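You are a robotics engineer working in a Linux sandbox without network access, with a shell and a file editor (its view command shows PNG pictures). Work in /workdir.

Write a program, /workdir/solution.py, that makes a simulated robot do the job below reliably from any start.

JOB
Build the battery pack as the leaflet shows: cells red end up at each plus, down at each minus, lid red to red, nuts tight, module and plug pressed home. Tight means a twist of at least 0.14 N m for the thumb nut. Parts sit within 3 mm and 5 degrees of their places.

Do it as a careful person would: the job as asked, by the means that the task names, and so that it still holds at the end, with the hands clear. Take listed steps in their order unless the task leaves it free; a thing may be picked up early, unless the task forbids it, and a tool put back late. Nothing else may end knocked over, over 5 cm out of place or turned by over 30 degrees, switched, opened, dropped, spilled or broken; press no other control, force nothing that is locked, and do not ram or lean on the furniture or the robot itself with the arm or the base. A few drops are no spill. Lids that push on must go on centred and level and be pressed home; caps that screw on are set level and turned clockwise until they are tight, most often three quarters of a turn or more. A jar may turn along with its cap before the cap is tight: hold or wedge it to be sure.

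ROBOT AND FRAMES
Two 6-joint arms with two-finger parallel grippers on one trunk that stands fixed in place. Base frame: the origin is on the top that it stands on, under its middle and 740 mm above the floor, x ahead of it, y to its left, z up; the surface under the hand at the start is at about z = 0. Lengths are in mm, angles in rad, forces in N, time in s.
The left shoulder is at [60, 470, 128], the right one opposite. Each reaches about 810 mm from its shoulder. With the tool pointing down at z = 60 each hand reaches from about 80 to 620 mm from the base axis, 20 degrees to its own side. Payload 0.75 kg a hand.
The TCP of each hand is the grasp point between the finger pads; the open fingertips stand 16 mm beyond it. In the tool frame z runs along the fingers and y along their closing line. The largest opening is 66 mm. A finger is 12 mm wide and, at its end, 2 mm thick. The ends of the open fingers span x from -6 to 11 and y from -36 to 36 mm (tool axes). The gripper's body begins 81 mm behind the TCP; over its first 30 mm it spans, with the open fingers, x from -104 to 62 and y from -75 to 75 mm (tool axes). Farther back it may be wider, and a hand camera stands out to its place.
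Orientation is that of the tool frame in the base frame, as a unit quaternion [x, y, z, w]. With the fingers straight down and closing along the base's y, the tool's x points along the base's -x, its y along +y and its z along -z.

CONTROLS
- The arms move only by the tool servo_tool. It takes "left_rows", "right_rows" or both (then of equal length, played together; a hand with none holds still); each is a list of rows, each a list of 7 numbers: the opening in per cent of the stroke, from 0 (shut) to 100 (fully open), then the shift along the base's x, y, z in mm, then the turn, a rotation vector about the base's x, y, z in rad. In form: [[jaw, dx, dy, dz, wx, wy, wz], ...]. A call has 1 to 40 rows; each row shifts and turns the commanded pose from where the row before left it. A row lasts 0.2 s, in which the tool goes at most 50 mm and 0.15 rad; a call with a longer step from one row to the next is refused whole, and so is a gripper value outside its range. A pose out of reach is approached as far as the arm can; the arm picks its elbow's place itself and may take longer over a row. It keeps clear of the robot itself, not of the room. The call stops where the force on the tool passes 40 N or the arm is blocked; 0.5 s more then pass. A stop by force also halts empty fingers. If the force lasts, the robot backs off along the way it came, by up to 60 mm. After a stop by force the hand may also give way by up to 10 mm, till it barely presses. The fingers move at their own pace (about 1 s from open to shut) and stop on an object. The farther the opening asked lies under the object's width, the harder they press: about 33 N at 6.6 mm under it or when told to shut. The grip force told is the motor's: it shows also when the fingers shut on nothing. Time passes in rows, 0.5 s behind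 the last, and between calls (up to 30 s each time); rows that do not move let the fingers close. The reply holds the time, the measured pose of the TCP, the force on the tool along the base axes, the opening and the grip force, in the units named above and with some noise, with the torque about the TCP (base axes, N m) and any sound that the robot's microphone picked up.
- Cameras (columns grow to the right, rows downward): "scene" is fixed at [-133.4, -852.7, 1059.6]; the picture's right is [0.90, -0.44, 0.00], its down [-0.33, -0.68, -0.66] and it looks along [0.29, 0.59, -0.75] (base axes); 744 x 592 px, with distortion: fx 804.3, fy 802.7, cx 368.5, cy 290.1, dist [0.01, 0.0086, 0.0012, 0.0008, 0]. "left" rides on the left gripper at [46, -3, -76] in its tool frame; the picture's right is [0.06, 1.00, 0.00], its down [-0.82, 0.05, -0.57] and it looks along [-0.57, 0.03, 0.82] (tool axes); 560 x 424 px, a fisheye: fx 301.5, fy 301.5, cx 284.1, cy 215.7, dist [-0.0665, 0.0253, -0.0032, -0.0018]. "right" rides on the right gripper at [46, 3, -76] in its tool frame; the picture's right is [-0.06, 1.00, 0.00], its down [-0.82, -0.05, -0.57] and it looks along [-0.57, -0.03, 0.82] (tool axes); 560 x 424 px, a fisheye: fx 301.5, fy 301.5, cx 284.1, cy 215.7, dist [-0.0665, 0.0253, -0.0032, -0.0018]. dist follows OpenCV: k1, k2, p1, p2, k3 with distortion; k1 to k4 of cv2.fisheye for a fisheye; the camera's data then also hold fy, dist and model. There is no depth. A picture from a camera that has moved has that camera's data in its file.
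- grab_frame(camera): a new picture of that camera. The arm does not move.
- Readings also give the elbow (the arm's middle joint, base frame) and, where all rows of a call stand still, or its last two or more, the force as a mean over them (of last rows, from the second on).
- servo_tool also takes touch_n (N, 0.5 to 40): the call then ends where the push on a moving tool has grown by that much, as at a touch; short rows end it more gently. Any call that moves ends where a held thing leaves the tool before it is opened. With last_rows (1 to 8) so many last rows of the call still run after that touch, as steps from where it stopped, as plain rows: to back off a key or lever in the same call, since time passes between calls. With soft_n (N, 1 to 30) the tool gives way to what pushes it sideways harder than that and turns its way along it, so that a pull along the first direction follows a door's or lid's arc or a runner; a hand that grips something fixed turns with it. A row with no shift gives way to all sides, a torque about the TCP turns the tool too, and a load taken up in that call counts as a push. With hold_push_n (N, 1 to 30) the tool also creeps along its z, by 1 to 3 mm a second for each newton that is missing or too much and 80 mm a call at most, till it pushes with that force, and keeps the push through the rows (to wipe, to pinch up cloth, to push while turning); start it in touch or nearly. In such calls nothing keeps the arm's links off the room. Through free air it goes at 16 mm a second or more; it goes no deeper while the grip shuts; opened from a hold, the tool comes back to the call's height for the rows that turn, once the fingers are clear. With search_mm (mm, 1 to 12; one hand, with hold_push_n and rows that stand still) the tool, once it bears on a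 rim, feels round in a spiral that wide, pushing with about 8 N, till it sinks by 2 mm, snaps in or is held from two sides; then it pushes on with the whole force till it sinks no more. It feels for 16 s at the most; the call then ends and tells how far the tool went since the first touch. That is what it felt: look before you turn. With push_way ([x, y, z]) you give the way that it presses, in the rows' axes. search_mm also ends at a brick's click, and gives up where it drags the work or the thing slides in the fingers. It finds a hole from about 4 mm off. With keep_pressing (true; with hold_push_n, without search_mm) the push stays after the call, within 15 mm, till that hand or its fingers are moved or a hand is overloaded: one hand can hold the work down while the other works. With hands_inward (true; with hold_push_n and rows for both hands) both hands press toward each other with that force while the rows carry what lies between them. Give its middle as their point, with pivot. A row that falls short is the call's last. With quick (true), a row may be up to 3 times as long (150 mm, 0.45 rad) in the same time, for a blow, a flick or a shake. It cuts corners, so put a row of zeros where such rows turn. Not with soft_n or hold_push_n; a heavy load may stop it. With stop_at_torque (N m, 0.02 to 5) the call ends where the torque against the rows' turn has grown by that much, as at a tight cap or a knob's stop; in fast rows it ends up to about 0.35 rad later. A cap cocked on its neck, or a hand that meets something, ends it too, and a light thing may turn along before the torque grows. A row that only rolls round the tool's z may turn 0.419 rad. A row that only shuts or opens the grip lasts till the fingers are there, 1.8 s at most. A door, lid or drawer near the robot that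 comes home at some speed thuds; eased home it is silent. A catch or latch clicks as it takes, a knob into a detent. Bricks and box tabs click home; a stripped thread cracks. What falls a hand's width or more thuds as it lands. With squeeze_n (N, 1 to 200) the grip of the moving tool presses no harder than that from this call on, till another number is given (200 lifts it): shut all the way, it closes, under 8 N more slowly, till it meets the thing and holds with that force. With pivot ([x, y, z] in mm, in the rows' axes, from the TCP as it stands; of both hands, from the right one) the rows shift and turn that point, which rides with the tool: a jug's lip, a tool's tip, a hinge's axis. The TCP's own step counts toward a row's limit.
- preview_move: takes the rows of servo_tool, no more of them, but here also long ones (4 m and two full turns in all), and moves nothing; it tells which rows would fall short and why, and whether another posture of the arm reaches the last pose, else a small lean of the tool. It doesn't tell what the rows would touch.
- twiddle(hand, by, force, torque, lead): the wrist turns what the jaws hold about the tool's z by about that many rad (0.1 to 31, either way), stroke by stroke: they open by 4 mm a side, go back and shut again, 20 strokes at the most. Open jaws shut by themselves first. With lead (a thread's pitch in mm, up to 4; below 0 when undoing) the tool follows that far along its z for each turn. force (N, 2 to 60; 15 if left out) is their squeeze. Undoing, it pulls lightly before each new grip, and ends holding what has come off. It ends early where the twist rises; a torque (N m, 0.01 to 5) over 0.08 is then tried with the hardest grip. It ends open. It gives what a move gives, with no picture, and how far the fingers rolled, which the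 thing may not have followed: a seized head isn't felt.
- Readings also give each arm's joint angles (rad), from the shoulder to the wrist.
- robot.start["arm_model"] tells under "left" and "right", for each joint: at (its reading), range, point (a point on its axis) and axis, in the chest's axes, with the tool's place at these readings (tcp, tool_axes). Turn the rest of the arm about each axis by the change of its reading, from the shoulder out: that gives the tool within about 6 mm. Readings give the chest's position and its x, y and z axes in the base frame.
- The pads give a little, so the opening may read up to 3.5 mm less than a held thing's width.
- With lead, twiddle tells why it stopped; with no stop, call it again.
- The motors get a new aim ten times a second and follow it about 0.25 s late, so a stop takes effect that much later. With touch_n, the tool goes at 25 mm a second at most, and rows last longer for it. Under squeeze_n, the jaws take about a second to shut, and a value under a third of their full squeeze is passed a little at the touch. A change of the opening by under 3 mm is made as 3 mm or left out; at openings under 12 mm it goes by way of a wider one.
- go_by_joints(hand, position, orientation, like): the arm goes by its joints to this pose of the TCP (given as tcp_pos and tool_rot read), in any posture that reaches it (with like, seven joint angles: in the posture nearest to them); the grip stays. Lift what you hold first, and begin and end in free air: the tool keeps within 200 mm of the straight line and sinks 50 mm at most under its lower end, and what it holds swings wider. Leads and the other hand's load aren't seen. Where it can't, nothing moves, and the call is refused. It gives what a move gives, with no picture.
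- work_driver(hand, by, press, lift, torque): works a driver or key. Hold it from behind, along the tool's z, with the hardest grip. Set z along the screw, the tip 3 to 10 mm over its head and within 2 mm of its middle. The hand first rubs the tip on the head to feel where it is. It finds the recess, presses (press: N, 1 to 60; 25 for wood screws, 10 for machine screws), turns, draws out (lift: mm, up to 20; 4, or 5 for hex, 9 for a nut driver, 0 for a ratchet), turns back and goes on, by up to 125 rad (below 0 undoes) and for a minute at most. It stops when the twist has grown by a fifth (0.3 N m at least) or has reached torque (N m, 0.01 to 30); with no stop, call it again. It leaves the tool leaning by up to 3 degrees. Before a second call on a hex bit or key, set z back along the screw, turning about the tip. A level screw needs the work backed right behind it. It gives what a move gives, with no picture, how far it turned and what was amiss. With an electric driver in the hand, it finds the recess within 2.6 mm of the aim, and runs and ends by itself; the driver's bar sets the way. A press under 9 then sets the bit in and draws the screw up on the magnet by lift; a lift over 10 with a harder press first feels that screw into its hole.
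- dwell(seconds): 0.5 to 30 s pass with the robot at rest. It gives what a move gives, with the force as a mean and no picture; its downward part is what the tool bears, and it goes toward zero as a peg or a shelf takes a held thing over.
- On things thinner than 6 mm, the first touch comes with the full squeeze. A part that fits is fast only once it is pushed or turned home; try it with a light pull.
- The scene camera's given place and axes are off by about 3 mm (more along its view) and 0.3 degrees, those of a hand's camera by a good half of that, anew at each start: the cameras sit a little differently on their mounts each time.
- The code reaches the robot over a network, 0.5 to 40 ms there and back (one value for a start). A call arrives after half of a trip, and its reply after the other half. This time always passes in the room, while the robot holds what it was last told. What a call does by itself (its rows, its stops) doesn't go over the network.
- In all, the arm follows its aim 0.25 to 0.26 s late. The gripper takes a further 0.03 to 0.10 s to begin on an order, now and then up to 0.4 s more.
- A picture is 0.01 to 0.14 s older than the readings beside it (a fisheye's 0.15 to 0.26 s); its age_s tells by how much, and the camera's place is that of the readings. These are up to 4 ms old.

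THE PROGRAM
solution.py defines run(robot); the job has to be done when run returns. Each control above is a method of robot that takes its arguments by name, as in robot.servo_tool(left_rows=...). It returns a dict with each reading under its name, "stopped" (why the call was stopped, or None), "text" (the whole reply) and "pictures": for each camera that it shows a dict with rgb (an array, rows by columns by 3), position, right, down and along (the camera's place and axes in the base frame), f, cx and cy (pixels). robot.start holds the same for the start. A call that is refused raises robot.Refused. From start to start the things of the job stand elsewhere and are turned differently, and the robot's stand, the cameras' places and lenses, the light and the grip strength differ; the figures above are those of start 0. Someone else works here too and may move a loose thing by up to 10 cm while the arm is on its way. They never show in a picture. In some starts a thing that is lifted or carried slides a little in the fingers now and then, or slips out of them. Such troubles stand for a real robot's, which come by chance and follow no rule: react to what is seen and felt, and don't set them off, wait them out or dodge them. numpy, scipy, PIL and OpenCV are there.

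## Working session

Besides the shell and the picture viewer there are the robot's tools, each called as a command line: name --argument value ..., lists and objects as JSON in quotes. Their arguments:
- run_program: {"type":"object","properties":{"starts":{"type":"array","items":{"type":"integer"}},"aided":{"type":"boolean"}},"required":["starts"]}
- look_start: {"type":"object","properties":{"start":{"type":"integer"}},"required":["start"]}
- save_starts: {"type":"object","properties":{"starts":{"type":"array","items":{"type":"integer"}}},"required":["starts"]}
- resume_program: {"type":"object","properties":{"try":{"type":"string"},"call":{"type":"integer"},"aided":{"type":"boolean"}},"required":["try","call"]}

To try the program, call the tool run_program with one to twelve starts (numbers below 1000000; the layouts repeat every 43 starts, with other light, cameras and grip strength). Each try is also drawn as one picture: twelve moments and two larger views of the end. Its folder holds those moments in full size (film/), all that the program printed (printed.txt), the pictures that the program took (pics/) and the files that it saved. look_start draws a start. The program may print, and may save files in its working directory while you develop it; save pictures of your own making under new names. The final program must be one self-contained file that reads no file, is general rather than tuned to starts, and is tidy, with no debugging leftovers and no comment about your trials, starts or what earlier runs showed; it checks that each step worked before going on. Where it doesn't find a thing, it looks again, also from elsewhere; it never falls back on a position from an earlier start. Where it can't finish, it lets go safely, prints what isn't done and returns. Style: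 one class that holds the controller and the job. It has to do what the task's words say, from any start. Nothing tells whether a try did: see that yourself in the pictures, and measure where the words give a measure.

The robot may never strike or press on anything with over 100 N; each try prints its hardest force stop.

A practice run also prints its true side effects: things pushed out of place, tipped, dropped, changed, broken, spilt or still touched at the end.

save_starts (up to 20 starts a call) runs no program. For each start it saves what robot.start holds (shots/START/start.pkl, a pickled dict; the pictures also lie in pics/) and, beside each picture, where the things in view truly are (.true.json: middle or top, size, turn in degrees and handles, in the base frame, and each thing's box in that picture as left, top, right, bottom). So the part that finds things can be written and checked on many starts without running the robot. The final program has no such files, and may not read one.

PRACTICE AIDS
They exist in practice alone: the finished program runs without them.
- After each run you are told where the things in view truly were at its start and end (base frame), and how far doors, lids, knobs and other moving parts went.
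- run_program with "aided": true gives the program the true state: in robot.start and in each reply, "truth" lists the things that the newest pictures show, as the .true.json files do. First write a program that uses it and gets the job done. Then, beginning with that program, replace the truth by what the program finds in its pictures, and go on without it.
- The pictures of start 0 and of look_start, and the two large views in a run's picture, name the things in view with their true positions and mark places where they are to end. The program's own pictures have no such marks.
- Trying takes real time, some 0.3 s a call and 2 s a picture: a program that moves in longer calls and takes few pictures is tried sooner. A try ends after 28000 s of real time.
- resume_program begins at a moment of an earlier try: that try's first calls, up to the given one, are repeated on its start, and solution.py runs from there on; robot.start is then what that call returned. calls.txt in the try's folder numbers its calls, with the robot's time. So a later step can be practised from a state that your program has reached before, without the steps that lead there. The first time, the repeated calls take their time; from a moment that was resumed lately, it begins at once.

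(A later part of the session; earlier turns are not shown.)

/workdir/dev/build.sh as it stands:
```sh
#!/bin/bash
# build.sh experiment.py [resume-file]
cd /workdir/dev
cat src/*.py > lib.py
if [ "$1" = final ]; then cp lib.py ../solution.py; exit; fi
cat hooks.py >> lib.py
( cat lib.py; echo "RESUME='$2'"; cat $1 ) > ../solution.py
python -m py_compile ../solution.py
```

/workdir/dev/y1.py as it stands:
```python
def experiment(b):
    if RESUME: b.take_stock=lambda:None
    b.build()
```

```bash
cd /workdir/dev; ./build.sh y1.py; cd /tmp && export OMP_NUM_THREADS=1 && timeout 300 python /workdir/dev/fake.py 4 | tail -5; cd /workdir/dev; cat hooks.py; cat sm.py; cat chk.py
```

```text
# ================= development hooks
import pickle, time, sys, os, traceback
np.set_printoptions(precision=2, suppress=True, linewidth=200)
TRUE_KIND={'cell cradle':'cradle','teal cell':'cell','yellow cell spacer':'spacer','contact lid':'lid','thumb nut':'nut','blue protection module':'module','orange link plug':'plug','cell stand':'stand'}
class Tap:
    def __init__(s,robot): s.r=robot; s.start=robot.start; s.Refused=robot.Refused; s.n=0; s.log=[]; s.truth=robot.start.get('truth'); s.f=open('log.txt','w'); s.t0=time.time()
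    def say(s,*a):
        print(s.n,*a,file=s.f,flush=True)
    def __getattr__(s,name):
        def f(**k):
            r=getattr(s.r,name)(**k); s.n+=1; s.last=r
            if r.get('truth'): s.truth=r['truth']
            s.log.append((s.n,name,k,{a:b for a,b in r.items() if a!='pictures'}))
            if r.get('stopped') or 'heard' in r.get('text','') or name not in('servo_tool','grab_frame'):
                s.say('!',name,[l for l in r['text'].split('\n') if not l.startswith(('left','right','chest','clock','stop'))],r.get('stopped'))
            return r
        return f
def true_pose(t):
    k=TRUE_KIND[t['name']];R=turn([0,0,np.radians(t['yaw'])])@turn([np.radians(t['tilt']),0,0]);c=np.array(t['centre'],float)
    if k=='cell': c[2]=np.mean(t['foot_top_z']);return pose(c,R)
    if k=='plug': return pose(c-R[:,2]*16,R)
    return pose([c[0],c[1],t['foot_top_z'][0]],R)
def traced(name,show):
    def f(s,*a,**k):
        r=getattr(PackBuilder,name)(s,*a,**k);t=show(s,r,*a)
        if t is not None: s.say(' ',name,*t)
        return r
    return f
def pn(s,p): return '%s%d'%(p.kind[:2],s.parts.index(p))
def vs_truth(s,p):
    c=apply(s.where(p),p.shape.middle);t=[np.array(t['centre'])-c for t in s.robot.truth or [] if TRUE_KIND.get(t['name'])==p.kind]
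    return min(t,key=length).round(0) if t else None
def state(s,h): return ['F',h.force.round(0),'w',h.opening]
def nudged(s,r,h,point,place,*a): return [(apply(s.where(h),point)-place).round(1),*state(s,h)]
class Dev(PackBuilder):
    def say(s,*a): s.robot.say(*a)
    def dump(s):
        return pickle.dumps(({k:v for k,v in s.__dict__.items() if k!='robot' and not callable(v)},s.robot.n))
    def keep(s,tag):
        open(f'ck_{s.robot.n}.pkl','wb').write(s.dump());s.say('== checkpoint',tag)
    def picture(s,hand):
        v=super().picture(hand);open(f'pre_{s.robot.n}.pkl','wb').write(s.dump());return v
    def refine(s,view):
        t=time.time();c=view.camera.copy();super().refine(view);d=untwist(inverse(c)@view.camera)
        s.say('   fit',view.hand.name[0],'%.1fmm %.2fdeg'%(length(d[:3]),np.degrees(length(d[3:]))),' '.join('%s:%.2f'%(pn(s,p),p.match) for p in s.known() if p.match),'%.1fs'%(time.time()-t))
        open(f'post_{s.robot.n}.pkl','wb').write(s.dump())
    def advance(s):
        s.keep(s.undone()[0].name if s.undone() else 'end');return super().advance()
    def persist(s,action):
        def f():
            try: return action()
            except (Setback,s.robot.Refused) as e: s.say('SETBACK',e);SB.append(e);raise
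            except Impasse as e: s.say('SETBACK Impasse',e);raise
        return super().persist(f)
    try_out=traced('try_out',lambda s,r,v,p,w:[pn(s,p),'tilt %.0f'%np.degrees(np.arccos(w[2,2].clip(-1,1))),'%.2f'%r,[(t['centre'],t['tilt']) for t in s.robot.truth or [] if TRUE_KIND.get(t['name'])==p.kind and length(t['centre']-w[:3,3])<40]])
    find_in_seat=traced('find_in_seat',lambda s,r,v,p:[pn(s,p)] if r else None)
    spot=traced('spot',lambda s,r,v,p:[v.hand.name[0],pn(s,p),r,'%.2f'%SCORE[0],*([s.where(p)[:3,3].round(0),vs_truth(s,p)] if r else [])])
    count_cells=traced('count_cells',lambda s,r,v:[[(pn(s,c),int(round(c.local[2,2]))) for c in s.known('cell') if c.parent is s.stand]])
    seen=traced('seen',lambda s,r,v,p:[pn(s,p),'%.2f %.2f %d'%(p.match or 0,*agreement(v,s.scene(),s.known().index(p))),*([] if r else ['NOT' if r is False else 'hidden',vs_truth(s,p)])])
    choose=traced('choose',lambda s,l,st:l and [pn(s,l.part),l.hand.name,l.grasp.tool[2,2].round(2),'%.2f'%l.cost,'direct' if l.seat is st.seat else l.seat.local[:3,3]])
    nudge=traced('nudge',nudged)
    set_jaw=traced('set_jaw',lambda s,r,h,o:state(s,h) if o==0 else None)
    release=traced('release',lambda s,r,l:[pn(s,l.part),untwist(inverse(l.seat.local)@l.part.local)*[1,1,1,57,57,57]])
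    roll=traced('roll',lambda s,r,h,j,a,*x:['%.2f T %.2f'%(a,r),*state(s,h),[(t['centre'][2],t['yaw']) for t in s.robot.truth or [] if 'nut' in t['name'] and t['centre'][2]>50]])
    press=traced('press',lambda s,r,l,a:[r,np.round(s.misfit(l),1),s.snaps])
    thread=traced('thread',lambda s,r,l,a:[r,'lower True' if r else '',np.round(s.misfit(l),1)])
    pull=traced('pull',lambda s,r,*a:['%.2f'%r])
    lower=traced('lower',lambda s,r,l,*a:[r,np.round(s.misfit(l),1)])
    find_leaflet=traced('find_leaflet',lambda s,r,v:[apply(s.fixtures[-1][1],(0,0,149)).round(),np.degrees(untwist(s.fixtures[-1][1]@inverse(LEAFLET_LEAN))[5]).round(),[(t['centre'],t['yaw']) for t in s.robot.start.get('truth',[]) if 'leaf' in t['name']],s.cradle.local is not None and vs_truth(s,s.cradle)])
    def learn_play(s,h,*a):
        b=h.bias;super().learn_play(h,*a);d=length((chain(h.joints+h.bias)[-1]-chain(h.joints)[-1])[:3,3])
        if d>12: s.say('   bias %.0f'%d,h.bias,h.play*1000)
    def pushing(s,h,j,point,force):
        if force>7 or force==0: s.say('   push',force,apply(s.where(h),point),*state(s,h))
        return super().pushing(h,j,point,force)
SB=[];real_print=print
def print(*a,**k):
    if not a or str(a[0])!='Setback:': real_print(*a,**k)
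SCORE=[0];_detect=detect
def detect(*a):
    r=_detect(*a);SCORE[0]=r[0];return r
class Loader(pickle.Unpickler):
    def find_class(s,m,n): return Record if n=='Record' else super().find_class(m,n)
def load(f): return Loader(open(f,'rb')).load()
def revive(f):
    b=Dev.__new__(Dev);d,n=load(f);b.__dict__.update(d)
    for p in b.parts: p.shape=SHAPES[p.kind];p.tried=getattr(p,'tried',[]);p.dropped=getattr(p,'dropped',False);p.turned=getattr(p,'turned',0.0)
    for h in b.hands:
        pass
    return b,n
def run(robot):
    import __main__
    sys.modules.setdefault(Record.__module__,__main__)
    if not hasattr(sys.modules[Record.__module__],'Record'): sys.modules[Record.__module__].Record=Record
    tap=Tap(robot)
    try:
        if RESUME:
            b,tap.n=revive(RESUME);b.robot=tap;tap.last=robot.start
            if type(robot).__name__=='Fake': robot.T={h.name:pose(h.shoulder)@chain(h.joints)[-1] for h in b.hands}
        else: b=Dev(tap)
        experiment(b)
    except Exception:
        tap.say(traceback.format_exc());print(traceback.format_exc()[-70:])
    pickle.dump(tap.log,open('calls.pkl','wb'));print(len(SB),'setbacks; real %.0f s'%(time.time()-tap.t0))
# sm.py run-prefix : short summary of each start's log
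import glob,re,sys
for d in sorted(glob.glob(f'/workdir/runs/{sys.argv[1]}*'),key=lambda d:int(d.split('start')[1])):
    out=[];step=''
    for l in open(d+'/log.txt'):
        n=l.split(' ')[0]
        if 'checkpoint' in l: step=re.sub(r'put a cell into socket |put on the |press in the |thumb |pull | tight again','',l.split('checkpoint ')[1].strip())
        elif 'SETBACK' in l: out.append(f'[{n} {step}] '+l.split('SETBACK ')[1].strip()[:110])
        elif 'heard' in l and not re.search(r"\['heard: snap'\]",l): out.append(f'[{n} {step}] '+re.search(r"heard[^']*",l)[0])
        elif re.match(r'\S*(Error|Impasse|Refused|NoWay)',l): out.append(l.strip()[:150])
    print(d.split('/')[-1],n,step,'|',' ; '.join(out[:int(sys.argv[2]) if len(sys.argv)>2 else 8]))
# chk.py run : end state from the aided truth
from lib import *
import glob,sys
for r in sorted(glob.glob(f'../runs/{sys.argv[1]}*'),key=lambda d:int(d.split('start')[1])):
    L=load(r+'/calls.pkl');TT=[c[3]['truth'] for c in L if c[3].get('truth')];got={};worst={}
    cr0=[t for T in TT for t in T if 'cradle' in t['name']][0]
    for T in TT:
        cr=[t for t in T if 'cradle' in t['name']]
        if not cr: continue
        cr=cr[0];W=inverse(pose((*cr['centre'][:2],0),turn(np.radians(cr['yaw'])*Z)))
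        for t in T:
            k=TRUE_KIND.get(t['name']);p=apply(W,t['centre']);dy=(t['yaw']-cr['yaw']+180)%360-180
            if k=='cell' and abs(p[1])<5 and p[2]<46 and abs(p[0])<60: i=abs(SOCKETS-p[0]).argmin();got['c%d'%i]=(length(p-(SOCKETS[i],0,42.3)),abs(t['tilt']-180*(i%2)))
            elif k=='nut' and p[2]>80: got['n%d'%(p[0]>0)]=(length(p-(np.sign(p[0])*79.1,0,93)),t['tilt'])
            elif k in('spacer','lid','module','plug'):
                g=dict(spacer=(0,0,69),lid=(0,0,84),module=(-22,0,95.3),plug=(36,0,102))[k];got[k]=(length(p-g),max(t['tilt'],abs(dy) if k in('lid','module') else min(abs(dy),180-abs(dy))))
    bad={k:v for k,v in got.items() if v[0]>2.5 or v[1]>3}
    tw=[float(l.split()[2]) for l in open(r+'/log.txt') if l.split()[1:2]==['pull']]
    print(r[8:],len(got),'worst %.1f mm %d deg'%tuple(np.max(list(got.values()),0)),bad,'cradle moved %.0f mm %d deg'%(length(np.subtract(cr['centre'],cr0['centre'])),(cr['yaw']-cr0['yaw']+180)%360-180),[t for t in tw if t>.09],'Fmax %.0f'%max(length(np.array(c[3].get(h+'_force',[0]))) for c in L for h in SHOULDERS))
```

```bash
cd /workdir/dev; cat src/10_geometry.py src/20_parts.py src/30_vision.py
```

```text
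"""Builds the battery pack with two soft arms and their hand cameras.

The parts are found by colour and then followed by their edges. One Kalman filter holds the places of all parts and
the errors of both arms, so every picture also calibrates the arm that took it. Lengths are in mm, angles in rad.
"""
from contextlib import suppress
from functools import reduce
from types import SimpleNamespace

import cv2
import numpy as np
from scipy.linalg import block_diag
from scipy.spatial.transform import Rotation

X, Y, Z = np.eye(3)


class Record(SimpleNamespace):
    """Named fields; two records are the same only if they are one."""
    __eq__, __ne__, __hash__ = object.__eq__, object.__ne__, object.__hash__


# ---------------------------------------------------------------- poses and lenses

def turn(vector):
    return cv2.Rodrigues(np.asarray(vector, float))[0]


def pose(position=(0, 0, 0), axes=np.eye(3)):
    result = np.eye(4)
    result[:3, :3], result[:3, 3] = axes, position
    return result


def spin(axis, angle):
    return pose(axes=turn(axis * angle))


def inverse(t):
    return pose(-t[:3, :3].T @ t[:3, 3], t[:3, :3].T)


def apply(t, points):
    return np.asarray(points, float) @ t[:3, :3].T + t[:3, 3]


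def raised(t, height):
    result = t.copy()
    result[..., 2, 3] += height
    return result


def twist(v):
    return pose(v[:3], turn(v[3:]))


def untwist(t):
    return np.r_[t[:3, 3], Rotation.from_matrix(t[:3, :3]).as_rotvec()]


def adjoint(t):
    """Carries a small shift and turn from a frame into that frame's parent."""
    axes = t[:3, :3]
    return np.block([[axes, np.cross(t[:3, 3], axes.T).T], [np.zeros((3, 3)), axes]])


def length(v):
    return np.linalg.norm(v, axis=-1)


def unit(v):
    return v / np.maximum(length(v), 1e-12)[..., None]


def lens_of(picture):
    """Every lens is taken as a fisheye; for an ordinary one, the series of the tangent gives the coefficients."""
    k = picture.get("dist", [0] * 5)
    if len(k) != 4:
        k = (1 / 3 + k[0], 2 / 15 + k[0] + k[1], 17 / 315, 62 / 2835)
    return Record(f=np.array([picture["f"], picture.get("fy", picture["f"])]),
                  centre=np.array([picture["cx"], picture["cy"]]), k=np.asarray(k, float))


def camera_pose(picture):
    axes = np.column_stack([picture[name] for name in ("right", "down", "along")])
    return pose(picture["position"], Rotation.from_matrix(axes).as_matrix())


def fisheye_gain(lens, angle):
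    s = np.minimum(angle * angle, 1.96)
    return 1 + s * (lens.k[0] + s * (lens.k[1] + s * (lens.k[2] + s * lens.k[3])))


def project(lens, points):
    """Pixels of points given in the camera's frame."""
    radius = np.maximum(np.hypot(points[..., 0], points[..., 1]), 1e-9)
    angle = np.arctan2(radius, points[..., 2])
    return points[..., :2] * (angle * fisheye_gain(lens, angle) / radius)[..., None] * lens.f + lens.centre


def rays(lens, pixels):
    """Unit rays through pixels, in the camera's frame."""
    flat = (np.asarray(pixels, float) - lens.centre) / lens.f
    angle = radius = np.maximum(length(flat), 1e-9)
    for _ in range(5):
        angle = radius / fisheye_gain(lens, angle)
    return np.concatenate([flat * (np.sin(angle) / radius)[..., None], np.cos(angle)[..., None]], -1)


# ---------------------------------------------------------------- the parts

TABLE, STEEL, BLACK, RED, WHITE, YELLOW, GREEN, TEAL, BRASS, ORANGE, BLUE, GREY, DARK, PIT, ANY = range(15)
SOCKETS = (np.arange(6) - 2.5) * 22.15
STUDS = (-79.1, 79.1)
STAND_HOLES = [(x, y) for x in (-38, 0, 38) for y in (-20, 20)]
PLATE_TOP, BLOCK_TOP, STAND_TOP, POST_TOP, STUD_TOP = 5.1, 23.1, 20, 62.7, 91
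CELL_HALF, SPACER_HEIGHT, LID_HEIGHT, HEADER_TOP = 32.5, 12, 10.3, 19
MODULE_X, PLUG_X, CELL_IN_CRADLE, CELL_IN_STAND = -22, 36, 43, 37.7


def box(colour, x, y, z):
    return [0, colour, *[(a + b) / 2 for a, b in (x, y, z)], *[abs(b - a) / 2 for a, b in (x, y, z)]]


def disc(colour, x, y, radius, z):
    return [1, colour, x, y, (z[0] + z[1]) / 2, radius, radius, abs(z[1] - z[0]) / 2]


def span(width, middle=0.0):
    return middle - width / 2, middle + width / 2


def paint(z, layer=1):
    return z + 0.02 * (layer - 1), z + 0.02 * layer


def make_shape(solids, step=1.25):
    """A part made of boxes and upright cylinders, with points along all its edges."""
    def along(half):
        count = max(1, int(2 * half / step))
        return (2 * np.arange(count) + 1) / count - 1

    solids, rows = np.array(solids, float), []
    for i, (is_round, colour, *_, hx, hy, hz) in enumerate(solids):
        levels, heights = (1,) if hz < 0.1 else (1, -1), along(hz) if hz > 1 else ()
        if is_round:
            rows += [(i, 0, np.cos(a), np.sin(a), z, -np.sin(a), np.cos(a), 0)
                     for z in levels for a in np.pi * along(np.pi * hx)]
            rows += [(i, side, 0, 0, z, 0, 0, 1) for side in (1, -1) for z in heights]
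        elif colour != ANY:
            for side in (1, -1):
                rows += [(i, 0, t, side, z, 1, 0, 0) for z in levels for t in along(hx)]
                rows += [(i, 0, side, t, z, 0, 1, 0) for z in levels for t in along(hy)]
                rows += [(i, 0, side, y, t, 0, 0, 1) for y in (1, -1) for t in heights]
    rows, centre, half = np.reshape(rows, (-1, 8)), solids[:, 2:5], solids[:, 5:8]
    low, high = (centre - half).min(0), (centre + half).max(0)
    return Record(round=solids[:, 0] > 0, colour=solids[:, 1].astype(int), centre=centre, half=half, step=step,
                  own=rows[:, 0].astype(int), side=rows[:, 1], at=rows[:, 2:5], tangent=rows[:, 5:8],
                  low=low, high=high, middle=(low + high) / 2, radius=length(high - low) / 2)


def cradle_solids():
    solids = [box(STEEL, span(196), span(72), (0, PLATE_TOP)),
              box(BLACK, span(137.3), span(30.4), (PLATE_TOP, BLOCK_TOP)),
              box(RED, span(9.5, -93.35), span(60.8), paint(PLATE_TOP))]
    for i, x in enumerate(SOCKETS):
        solids += [disc(PIT, x, 0, 10.4, paint(BLOCK_TOP)),
                   box(DARK if i % 2 else RED, span(16.3, x), span(16.2, -25.2), paint(PLATE_TOP)),
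                   box(WHITE, span(11, x), span(2.7, -25.2), paint(PLATE_TOP, 2))]
        if i % 2 == 0:
            solids += [box(WHITE, span(2.7, x), span(11, -25.2), paint(PLATE_TOP, 2))]
    for x in STUDS:
        solids += [disc(STEEL, x, 0, 5.1, (PLATE_TOP, POST_TOP)), disc(STEEL, x, 0, 2.4, (POST_TOP, STUD_TOP))]
    return solids


def lid_solids():
    solids = [box(WHITE, span(174), span(30), (0, LID_HEIGHT)), box(GREEN, span(134.1), span(27.6), paint(LID_HEIGHT))]
    solids += [box(RED, (-87.02, -68.1), (7.4 * side, 15.02 * side), (0, LID_HEIGHT + 0.02)) for side in (1, -1)]
    solids += [box(RED, (-87.04, -86.6), span(30.06), (0, LID_HEIGHT - 0.02))]
    solids += [disc(DARK, x, 0, 3.6, paint(LID_HEIGHT)) for x in STUDS]
    for x, y, long, wide in ((MODULE_X, 8.5, 36.4, 9.4), (MODULE_X, -8.5, 24.5, 9.2), (PLUG_X, 0, 18.2, 11.7)):
        solids += [box(BLACK, span(long, x), span(wide, y), (LID_HEIGHT + 0.02, HEADER_TOP)),
                   box(PIT, span(long - 3, x), span(wide - 3, y), paint(HEADER_TOP))]
    return solids


SHAPES = {kind: make_shape(solids) for kind, solids in dict(
    cradle=cradle_solids(),
    stand=[box(GREY, span(116), span(80), (0, STAND_TOP))]
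    + [disc(DARK, x, y, 9.9, paint(STAND_TOP)) for x, y in STAND_HOLES],
    cell=[disc(TEAL, 0, 0, 9, span(2 * CELL_HALF)), disc(RED, 0, 0, 9.03, (25.2, 30.8)),
          disc(RED, 0, 0, 8, paint(CELL_HALF)), disc(STEEL, 0, 0, 3.4, paint(CELL_HALF, 2)),
          disc(STEEL, 0, 0, 6.9, (-CELL_HALF - 0.25, -CELL_HALF))],
    spacer=[box(YELLOW, span(174), span(30), (0, SPACER_HEIGHT))]
    + [disc(ANY, x, 0, 10.2, paint(SPACER_HEIGHT)) for x in SOCKETS]
    + [disc(ANY, x, 0, 3.6, paint(SPACER_HEIGHT)) for x in STUDS],
    lid=lid_solids(),
    nut=[disc(BRASS, 0, 0, 6.7, (0, 2.1)), disc(BRASS, 0, 0, 4.9, (2.1, 6.9)), disc(BRASS, 0, 0, 10.16, (6.9, 15.4)),
         disc(BRASS, 0, 0, 9.4, (15.4, 16)), disc(ANY, 0, 0, 2.6, paint(16)), disc(ANY, 0, 0, 2.6, paint(0, 0))],
    module=[box(BLUE, span(46), span(26), (8.1, 9.3)), box(STEEL, span(29.4, -5), span(12.5), (9.3, 18.2)),
            box(BLACK, span(7.2, 16.2), span(5.1), (9.3, 10.5)), box(BLACK, span(32.4), span(4.5, 8.5), (0, 8.1)),
            box(BLACK, span(20.5), span(4.5, -8.5), (0, 8.1))],
    plug=[box(ORANGE, span(18.6), span(11.4), (8.1, 22.5)), box(ORANGE, span(14), span(7.1), (0, 8.1)),
          box(ANY, span(12), span(3), (22.5, 32))]).items()}


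def gaps(shape, points):
    """Signed distance from points, given in the part's frame, to the part."""
    nearest = np.full(points.shape[:-1], np.inf)
    for is_round, centre, half in zip(shape.round, shape.centre, shape.half):
        if half[2] > 0.2:
            out = abs(points - centre) - half
            if is_round:
                out[..., 0], out[..., 1] = length(points[..., :2] - centre[:2]) - half[0], -np.inf
            nearest = np.minimum(nearest, length(np.maximum(out, 0)) + np.minimum(out.max(-1), 0))
    return nearest



def gaps_to(scene, points):
    return np.min([gaps(shape, apply(inverse(where), points)) for shape, where in scene], axis=0)


def corners_of(shape):
    """The corners of a part's box, and the points half way between them."""
    return np.stack(np.meshgrid(*np.linspace(shape.low, shape.high, 3).T), -1).reshape(-1, 3)

# ---------------------------------------------------------------- comparing parts with pictures

TABLE_RGB = np.array([78, 116, 165.0])
# Per colour, once the table is balanced to TABLE_RGB: log brightness, redness, blueness; their spreads; and the
# correlation of redness with blueness.
PALETTE = np.array([
    [5.76, -0.090, 0.124, 0.20, 0.014, 0.014, -0.10],
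    [5.92, -0.036, 0.046, 0.30, 0.015, 0.015, -0.17],
    [5.18, -0.033, 0.044, 0.26, 0.014, 0.014, 0.03],
    [5.62, 0.254, 0.021, 0.18, 0.066, 0.016, -0.43],
    [6.20, -0.025, 0.032, 0.24, 0.025, 0.015, -0.18],
    [5.86, 0.043, -0.202, 0.30, 0.018, 0.045, -0.62],
    [5.05, -0.214, -0.083, 0.25, 0.054, 0.033, 0.85],
    [5.47, -0.213, 0.041, 0.29, 0.070, 0.016, -0.15],
    [5.60, 0.030, -0.159, 0.20, 0.032, 0.040, -0.77],
    [5.66, 0.190, -0.092, 0.23, 0.048, 0.049, -0.85],
    [5.44, -0.115, 0.266, 0.21, 0.026, 0.047, -0.80],
    [5.94, -0.041, 0.043, 0.24, 0.014, 0.017, -0.23],
    [5.27, -0.034, 0.040, 0.27, 0.013, 0.014, 0.00],
    [4.23, -0.029, 0.041, 0.39, 0.016, 0.020, 0.10],
    [0, 0, 0, 1e3, 1e3, 1e3, 0]], np.float32)
# A finger in the tool's frame, y counted outward from the opening: its corners, and the edges that the camera sees.
FINGER_CORNERS = np.array([[9, 0, 16.4], [-1.5, 0, 16], [8.3, 3.4, 16], [-26.4, 6.9, -53], [-25, 9, -62], [0, 26, -75],
                           [19.5, 25, -38], [22.5, 23.5, -61], [27.5, 23.5, -58], [28.5, 23.7, -46], [28.3, 5, -47]])
FINGER_EDGES = np.array([[[8.53, 3.82, 15], [17.44, 21.1, -28]], [[9, 0.06, 16.51], [0.7, -0.15, 16.09]],
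                         [[-1.88, 0.05, 15], [-23.52, 6.07, -45]]])


def hit_solids(shape, eye, way):
    """Distance to the first solid on each ray, that solid's colour and the face that is met."""
    way = np.where(abs(way) < 1e-7, 1e-7, way)
    distance, solid, face = np.full(len(way), np.inf), np.zeros(len(way), int), np.zeros(len(way), int)
    a, b = (shape.low - eye) / way, (shape.high - eye) / way
    inside = np.flatnonzero(np.minimum(a, b).max(1).clip(0) <= np.maximum(a, b).min(1))
    if len(inside):
        way, offset, is_round = way[inside], shape.centre - eye, shape.round
        near, far = 0, np.inf
        for k in range(3):
            middle, half = offset[:, k] / way[:, k, None], shape.half[:, k] / abs(way[:, k, None])
            near, far = np.maximum(near, middle - half), np.minimum(far, middle + half)
        flat = (way[:, :2] ** 2).sum(1)[:, None]
        middle = way[:, :2] @ offset[is_round, :2].T / flat
        square = middle ** 2 - ((offset[is_round, :2] ** 2).sum(1) - shape.half[is_round, 0] ** 2) / flat
        half = np.where(square > 0, np.sqrt(abs(square)), -1)
        near[:, is_round] = np.maximum(near[:, is_round], middle - half)
        near[:, is_round] += np.where(near[:, is_round] > middle + half, np.inf, 0)
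        near[near > far] = np.inf
        solid[inside], distance[inside] = near.argmin(1), near.min(1)
        met = solid[inside]
        gap = abs(way * np.minimum(distance[inside], 1e5)[:, None] - offset[met]) - shape.half[met]
        face[inside] = np.where(is_round[met], 2 * (gap[:, 2] > -1e-4), gap.argmax(1))
    return distance, shape.colour[solid], face


def cast(scene, camera, way):
    """Distance, colour, face and number of the part that each ray (camera's frame) meets first; the table is -1."""
    way = way @ camera[:3, :3].T
    distance, colour = np.full(len(way), np.inf), np.where(way[:, 2] < -0.1, TABLE, ANY)
    face, number = np.zeros(len(way), int), np.full(len(way), -1)
    for i, (shape, where) in enumerate(scene):
        offset = apply(where, shape.middle) - camera[:3, 3]
        near = np.flatnonzero((way @ offset).clip(0) ** 2 >= offset @ offset - shape.radius ** 2)
        if len(near):
            met = hit_solids(shape, apply(inverse(where), camera[:3, 3]), way[near] @ where[:3, :3])
            first = met[0] < distance[near]
            near = near[first]
            distance[near], colour[near], face[near], number[near] = *(a[first] for a in met), i
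    return distance, colour, face, number


def on_finger(points, side, opening):
    return (points + [0, opening / 2, 0]) * [1, side, 1]


def finger_mask(lens, size, mount, opening):
    mask = np.zeros(size, np.uint8)
    for side in (1, -1):
        corners = apply(inverse(mount), on_finger(FINGER_CORNERS, side, opening))
        for piece in (corners[:8], corners[[4, 5, 7, 8, 9, 10]]):
            lines = np.concatenate([piece[:, None] * t + piece * (1 - t) for t in (0, 0.25, 0.5)]).reshape(-1, 3)
            cv2.fillConvexPoly(mask, cv2.convexHull(project(lens, lines).round().astype(np.int32)), 1)
    return cv2.dilate(mask, cv2.getStructuringElement(cv2.MORPH_ELLIPSE, (7, 7))) > 0


def make_view(picture, mount=None, opening=0.0):
    """A picture with its colours balanced on the table, and the part of it that the fingers leave free."""
    rgb, lens = picture["rgb"].astype(np.float32), lens_of(picture)
    y, x = np.indices(rgb.shape[:2])
    free = np.ones(x.shape, bool)
    if mount is not None:
        free = ~finger_mask(lens, x.shape, mount, opening) & (length(np.stack([x, y], -1) - lens.centre) < 292)
    free[:3] = free[-3:] = free[:, :3] = free[:, -3:] = False
    few = rgb[::4, ::4][free[::4, ::4]]
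    red, green, blue = few.T
    table = few[(blue > 1.35 * red) & (green > 1.12 * red) & (blue > 1.15 * green) & (blue > 60)]
    gain = TABLE_RGB / np.median(table, axis=0) if len(table) > 100 else np.ones(3)
    return Record(rgb=cv2.GaussianBlur(rgb * gain.astype(np.float32), (0, 0), 0.6), lens=lens, free=free,
                  camera=camera_pose(picture), hand=None, maps=None)


def usable(view, pixel):
    height, width = view.free.shape
    x, y = pixel[..., 0].round().astype(int), pixel[..., 1].round().astype(int)
    return view.free[y.clip(0, height - 1), x.clip(0, width - 1)]


def sample(image, pixel):
    pixel = pixel.astype(np.float32)
    return cv2.remap(image, pixel[..., 0], pixel[..., 1], cv2.INTER_LINEAR, borderMode=cv2.BORDER_REPLICATE)


def features(rgb):
    total = rgb.sum(-1) + 24
    return np.stack([np.log(total), (rgb[..., 0] - rgb[..., 1]) / total, (rgb[..., 2] - rgb[..., 1]) / total], -1)


def likeness(feature, colour, shade=1.0):
    """How like the given colours these pixels are, from 0 to 1; shade widens what is allowed in brightness."""
    known = PALETTE[colour]
    bright, red, blue = np.moveaxis((feature - known[..., :3]) / known[..., 3:6], -1, 0)
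    link = known[..., 6]
    return 1 / (1 + (((bright / shade) ** 2 + red ** 2 + (blue - link * red) ** 2 / (1 - link ** 2)) / 12) ** 2)


def loose_likeness(feature, colour):
    """Likeness that allows for the hand's shadow and for glare."""
    glare = 0.7 * (feature[..., 0] > 6.3) * np.isin(colour, (BRASS, GREEN, BLUE))
    return np.maximum(likeness(feature, colour, 1.7), glare)


def normals(lens, seen, tangent):
    along = project(lens, seen + 0.1 * tangent) - project(lens, seen)
    return along[:, ::-1] * [1, -1]


def visible_edges(view, scene, number):
    """Points on one part's visible edges: their places in the part, their normals and the colours on both sides."""
    shape, where = scene[number]
    to_camera = inverse(view.camera) @ where
    eye = inverse(to_camera)[:3, 3]
    skip = max(1, int(3 * length(eye) / view.lens.f[0] / shape.step))
    own, side, at, tangent = (a[::skip].copy() for a in (shape.own, shape.side, shape.at, shape.tangent))
    flank = side != 0
    out = eye[:2] - shape.centre[own[flank], :2]
    angle = np.arctan2(out[:, 1], out[:, 0]) + side[flank] * np.arccos(
        np.minimum(shape.half[own[flank], 0] / np.maximum(length(out), 1e-6), 1))
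    at[flank, 0], at[flank, 1] = np.cos(angle), np.sin(angle)
    point = shape.centre[own] + shape.half[own] * at
    seen = apply(to_camera, point)
    pixel, depth = project(view.lens, seen), length(seen)
    normal = normals(view.lens, seen, tangent @ to_camera[:3, :3].T)
    keep = np.flatnonzero(usable(view, pixel) & (length(normal) * depth > 0.01 * view.lens.f[0]))
    keep = keep[cast(scene, view.camera, unit(seen[keep]))[0] > depth[keep] - 0.3]
    normal = unit(normal[keep])
    beside = pixel[keep] + np.array([-2.4, -0.4, 0.4, 2.4])[:, None, None] * normal
    _, colour, face, _ = (a.reshape(4, -1) for a in cast(scene, view.camera, rays(view.lens, beside.reshape(-1, 2))))
    look = np.where(colour[1] == colour[2], colour * 3 + face, colour)
    clean = (look[0] == look[1]) & (look[2] == look[3]) & (look[1] != look[2])
    edges = Record(point=point[keep[clean]], normal=normal[clean], colours=colour[1:3, clean].T)
    return place_edges(view, edges, where)


def place_edges(view, edges, where):
    """Sets the edges' pixels, and their slope: how far they move along their normals as the part shifts and turns."""
    to_camera = inverse(view.camera) @ where
    seen = apply(to_camera, edges.point)
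    edges.pixel = project(view.lens, seen)
    moved = project(view.lens, seen + 0.01 * to_camera[:3, :3].T[:, None])
    shift = 100 * ((moved - edges.pixel) * edges.normal).sum(2).T
    edges.slope = np.hstack([shift, np.cross(edges.point, shift)])
    return edges


def edge_scores(view, edges, reach):
    """How much each place along each normal, in half pixels, looks like that edge; the steepness and contrast there."""
    offsets = np.arange(-2 * reach - 5, 2 * reach + 6) / 2
    pixel = edges.pixel[:, None] + offsets[:, None] * edges.normal[:, None]
    along = edges.normal[:, None, ::-1] * [1, -1]
    line = sum(sample(view.rgb, pixel + k * along) for k in (-1, 0, 1)) / 3
    light = line ** 2 / 128
    steep, contrast = length(light[:, 6:-4] - light[:, 4:-6]), length(line[:, 10:] - line[:, :-10])
    feature = features(line)
    like = loose_likeness(feature[:, :-10], edges.colours[:, :1])
    like *= loose_likeness(feature[:, 10:], edges.colours[:, 1:])
    peak = steep / (cv2.dilate(steep, np.ones((1, 11))) + 1e-3)
    score = like * contrast ** 2 / (contrast ** 2 + 18 ** 2) * peak ** 2 * usable(view, pixel[:, 5:-5])
    return score.astype(np.float32), steep, contrast


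def nearest_edges(view, edges, reach):
    """The best edge near each point: its offset along the normal, and its weight."""
    score, steep, contrast = edge_scores(view, edges, reach + 2)
    offsets = np.arange(score.shape[1]) / 2 - reach - 2
    score[:, :2] = score[:, -2:] = 0
    score[:, 2:-2] *= (steep[:, 2:-2] >= steep[:, 1:-3]) & (steep[:, 2:-2] > steep[:, 3:-1])
    rows = np.arange(len(score))
    best = (score * np.exp(-0.5 * (offsets / (0.8 * reach)) ** 2)).argmax(1).clip(2, len(offsets) - 3)
    a, b, c = (steep[rows, best + k] for k in (-2, 0, 2))
    fine = (0.5 * (a - c) / np.minimum(a - 2 * b + c, -1e-3)).clip(-0.6, 0.6)
    return offsets[best] + fine, score[rows, best] * np.minimum(contrast[rows, best] / 60, 1)


def search_edges(view, edges, effect, random):
    """The mix of the given unit changes that brings most edges onto their like in the picture (cross-entropy)."""
    reach = int(np.clip(3 * np.percentile(length(effect), 70) + 2, 4, 45))
    score, size = edge_scores(view, edges, reach)[0], effect.shape[1]
    mean, root = np.zeros(size), 1.3 * np.eye(size)
    for blur in (reach / 3, reach / 5, reach / 8, reach / 12, 1.5, 1):
        blurred = np.pad(cv2.GaussianBlur(score, (0, 1), max(blur, 1)), ((0, 0), (1, 1)))
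        tries = mean + random.standard_normal((200 * size, size)) @ root.T
        columns = (2 * (tries @ effect.T + reach) + 1.5).astype(int).clip(0, blurred.shape[1] - 1)
        total = blurred[np.arange(len(score)), columns].sum(1) * np.exp(-0.01 * (tries ** 2).sum(1))
        best = tries[np.argsort(-total)[:10 * size]]
        mean, root = best.mean(0), np.linalg.cholesky(1.5 * np.atleast_2d(np.cov(best.T)) + 1e-4 * np.eye(size))
    return mean


def agreement(view, scene, number):
    """How well the picture's colours fit one part's visible surface, from 0 to 1, and that surface's pixels."""
    shape, where = scene[number]
    outline = project(view.lens, apply(inverse(view.camera) @ where, corners_of(shape))).clip(0, view.free.shape[::-1])
    low, high = outline.min(0), outline.max(0)
    step = max(1.0, np.sqrt(np.prod(high - low) / 1500))
    pixel = np.mgrid[low[0]:high[0]:step, low[1]:high[1]:step].reshape(2, -1).T
    pixel = pixel[usable(view, pixel)]
    _, colour, _, met = cast(scene, view.camera, rays(view.lens, pixel))
    own = (met == number) & (colour != ANY)
    if not own.any():
        return 0.0, 0.0
    like = loose_likeness(features(sample(view.rgb, pixel[own][None])[0]), colour[own])
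    return float(like.mean()), own.sum() * step ** 2


def measure_mount(view, mount, opening):
    """The camera's true place on the tool, from the outlines of the open fingers."""
    counts, spread, change = (30, 12, 30), np.array([1.5, 1.5, 3, 0.003, 0.003, 0.003]), np.zeros(6)
    line = np.concatenate([np.linspace(a, b, n) for (a, b), n in zip(FINGER_EDGES, counts)])
    tangent = np.repeat(unit(FINGER_EDGES[:, 1] - FINGER_EDGES[:, 0]), counts, 0)
    point = np.concatenate([on_finger(line, side, opening) for side in (1, -1)])
    inner = np.concatenate([on_finger(0 * line + [4, 5, 0], side, opening) for side in (1, -1)])
    tangent, rows = np.concatenate([tangent, tangent * [1, -1, 1]]), np.arange(len(point))
    for reach in (20, 14, 8, 5, 3, 3):
        to_camera = inverse(mount @ twist(change))
        seen = apply(to_camera, point)
        pixel, normal = project(view.lens, seen), unit(normals(view.lens, seen, tangent @ to_camera[:3, :3].T))
        normal *= np.sign(((pixel - project(view.lens, apply(to_camera, inner))) * normal).sum(1))[:, None]
        offsets = np.arange(-2 * reach - 4, 2 * reach + 5) / 2
        grey = sample(view.rgb, pixel[:, None] + offsets[:, None] * normal[:, None]).mean(2)
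        steep = (grey[:, 2:] ** 2 - grey[:, :-2] ** 2) / 128
        best = ((grey[:, 6:-2] + 8) / (grey[:, 2:-6] + 8)).argmax(1) + 3
        for _ in range(2):
            best = (best + np.argmax([steep[rows, best + k] for k in (-1, 0, 1)], 0) - 1).clip(2, steep.shape[1] - 3)
        a, b, c = (steep[rows, best + k] for k in (-2, 0, 2))
        found = offsets[best + 1] + (0.5 * (a - c) / np.minimum(a - 2 * b + c, -1e-3)).clip(-0.6, 0.6)
        shift = 100 * ((project(view.lens, seen + 0.01 * np.eye(3)[:, None]) - pixel) * normal).sum(2).T
        slope, step = -np.hstack([shift, np.cross(seen, shift)]), np.zeros(6)
        for scale in (reach / 2, reach / 4, reach / 6):
            weighted = slope.T * (np.clip(b / 25, 0, 1) / (1 + ((found - slope @ step) / scale) ** 2))
            step = np.linalg.solve(weighted @ slope + np.diag(spread ** -2), weighted @ found - change / spread ** 2)
        change += step
    return mount @ twist(change)
```

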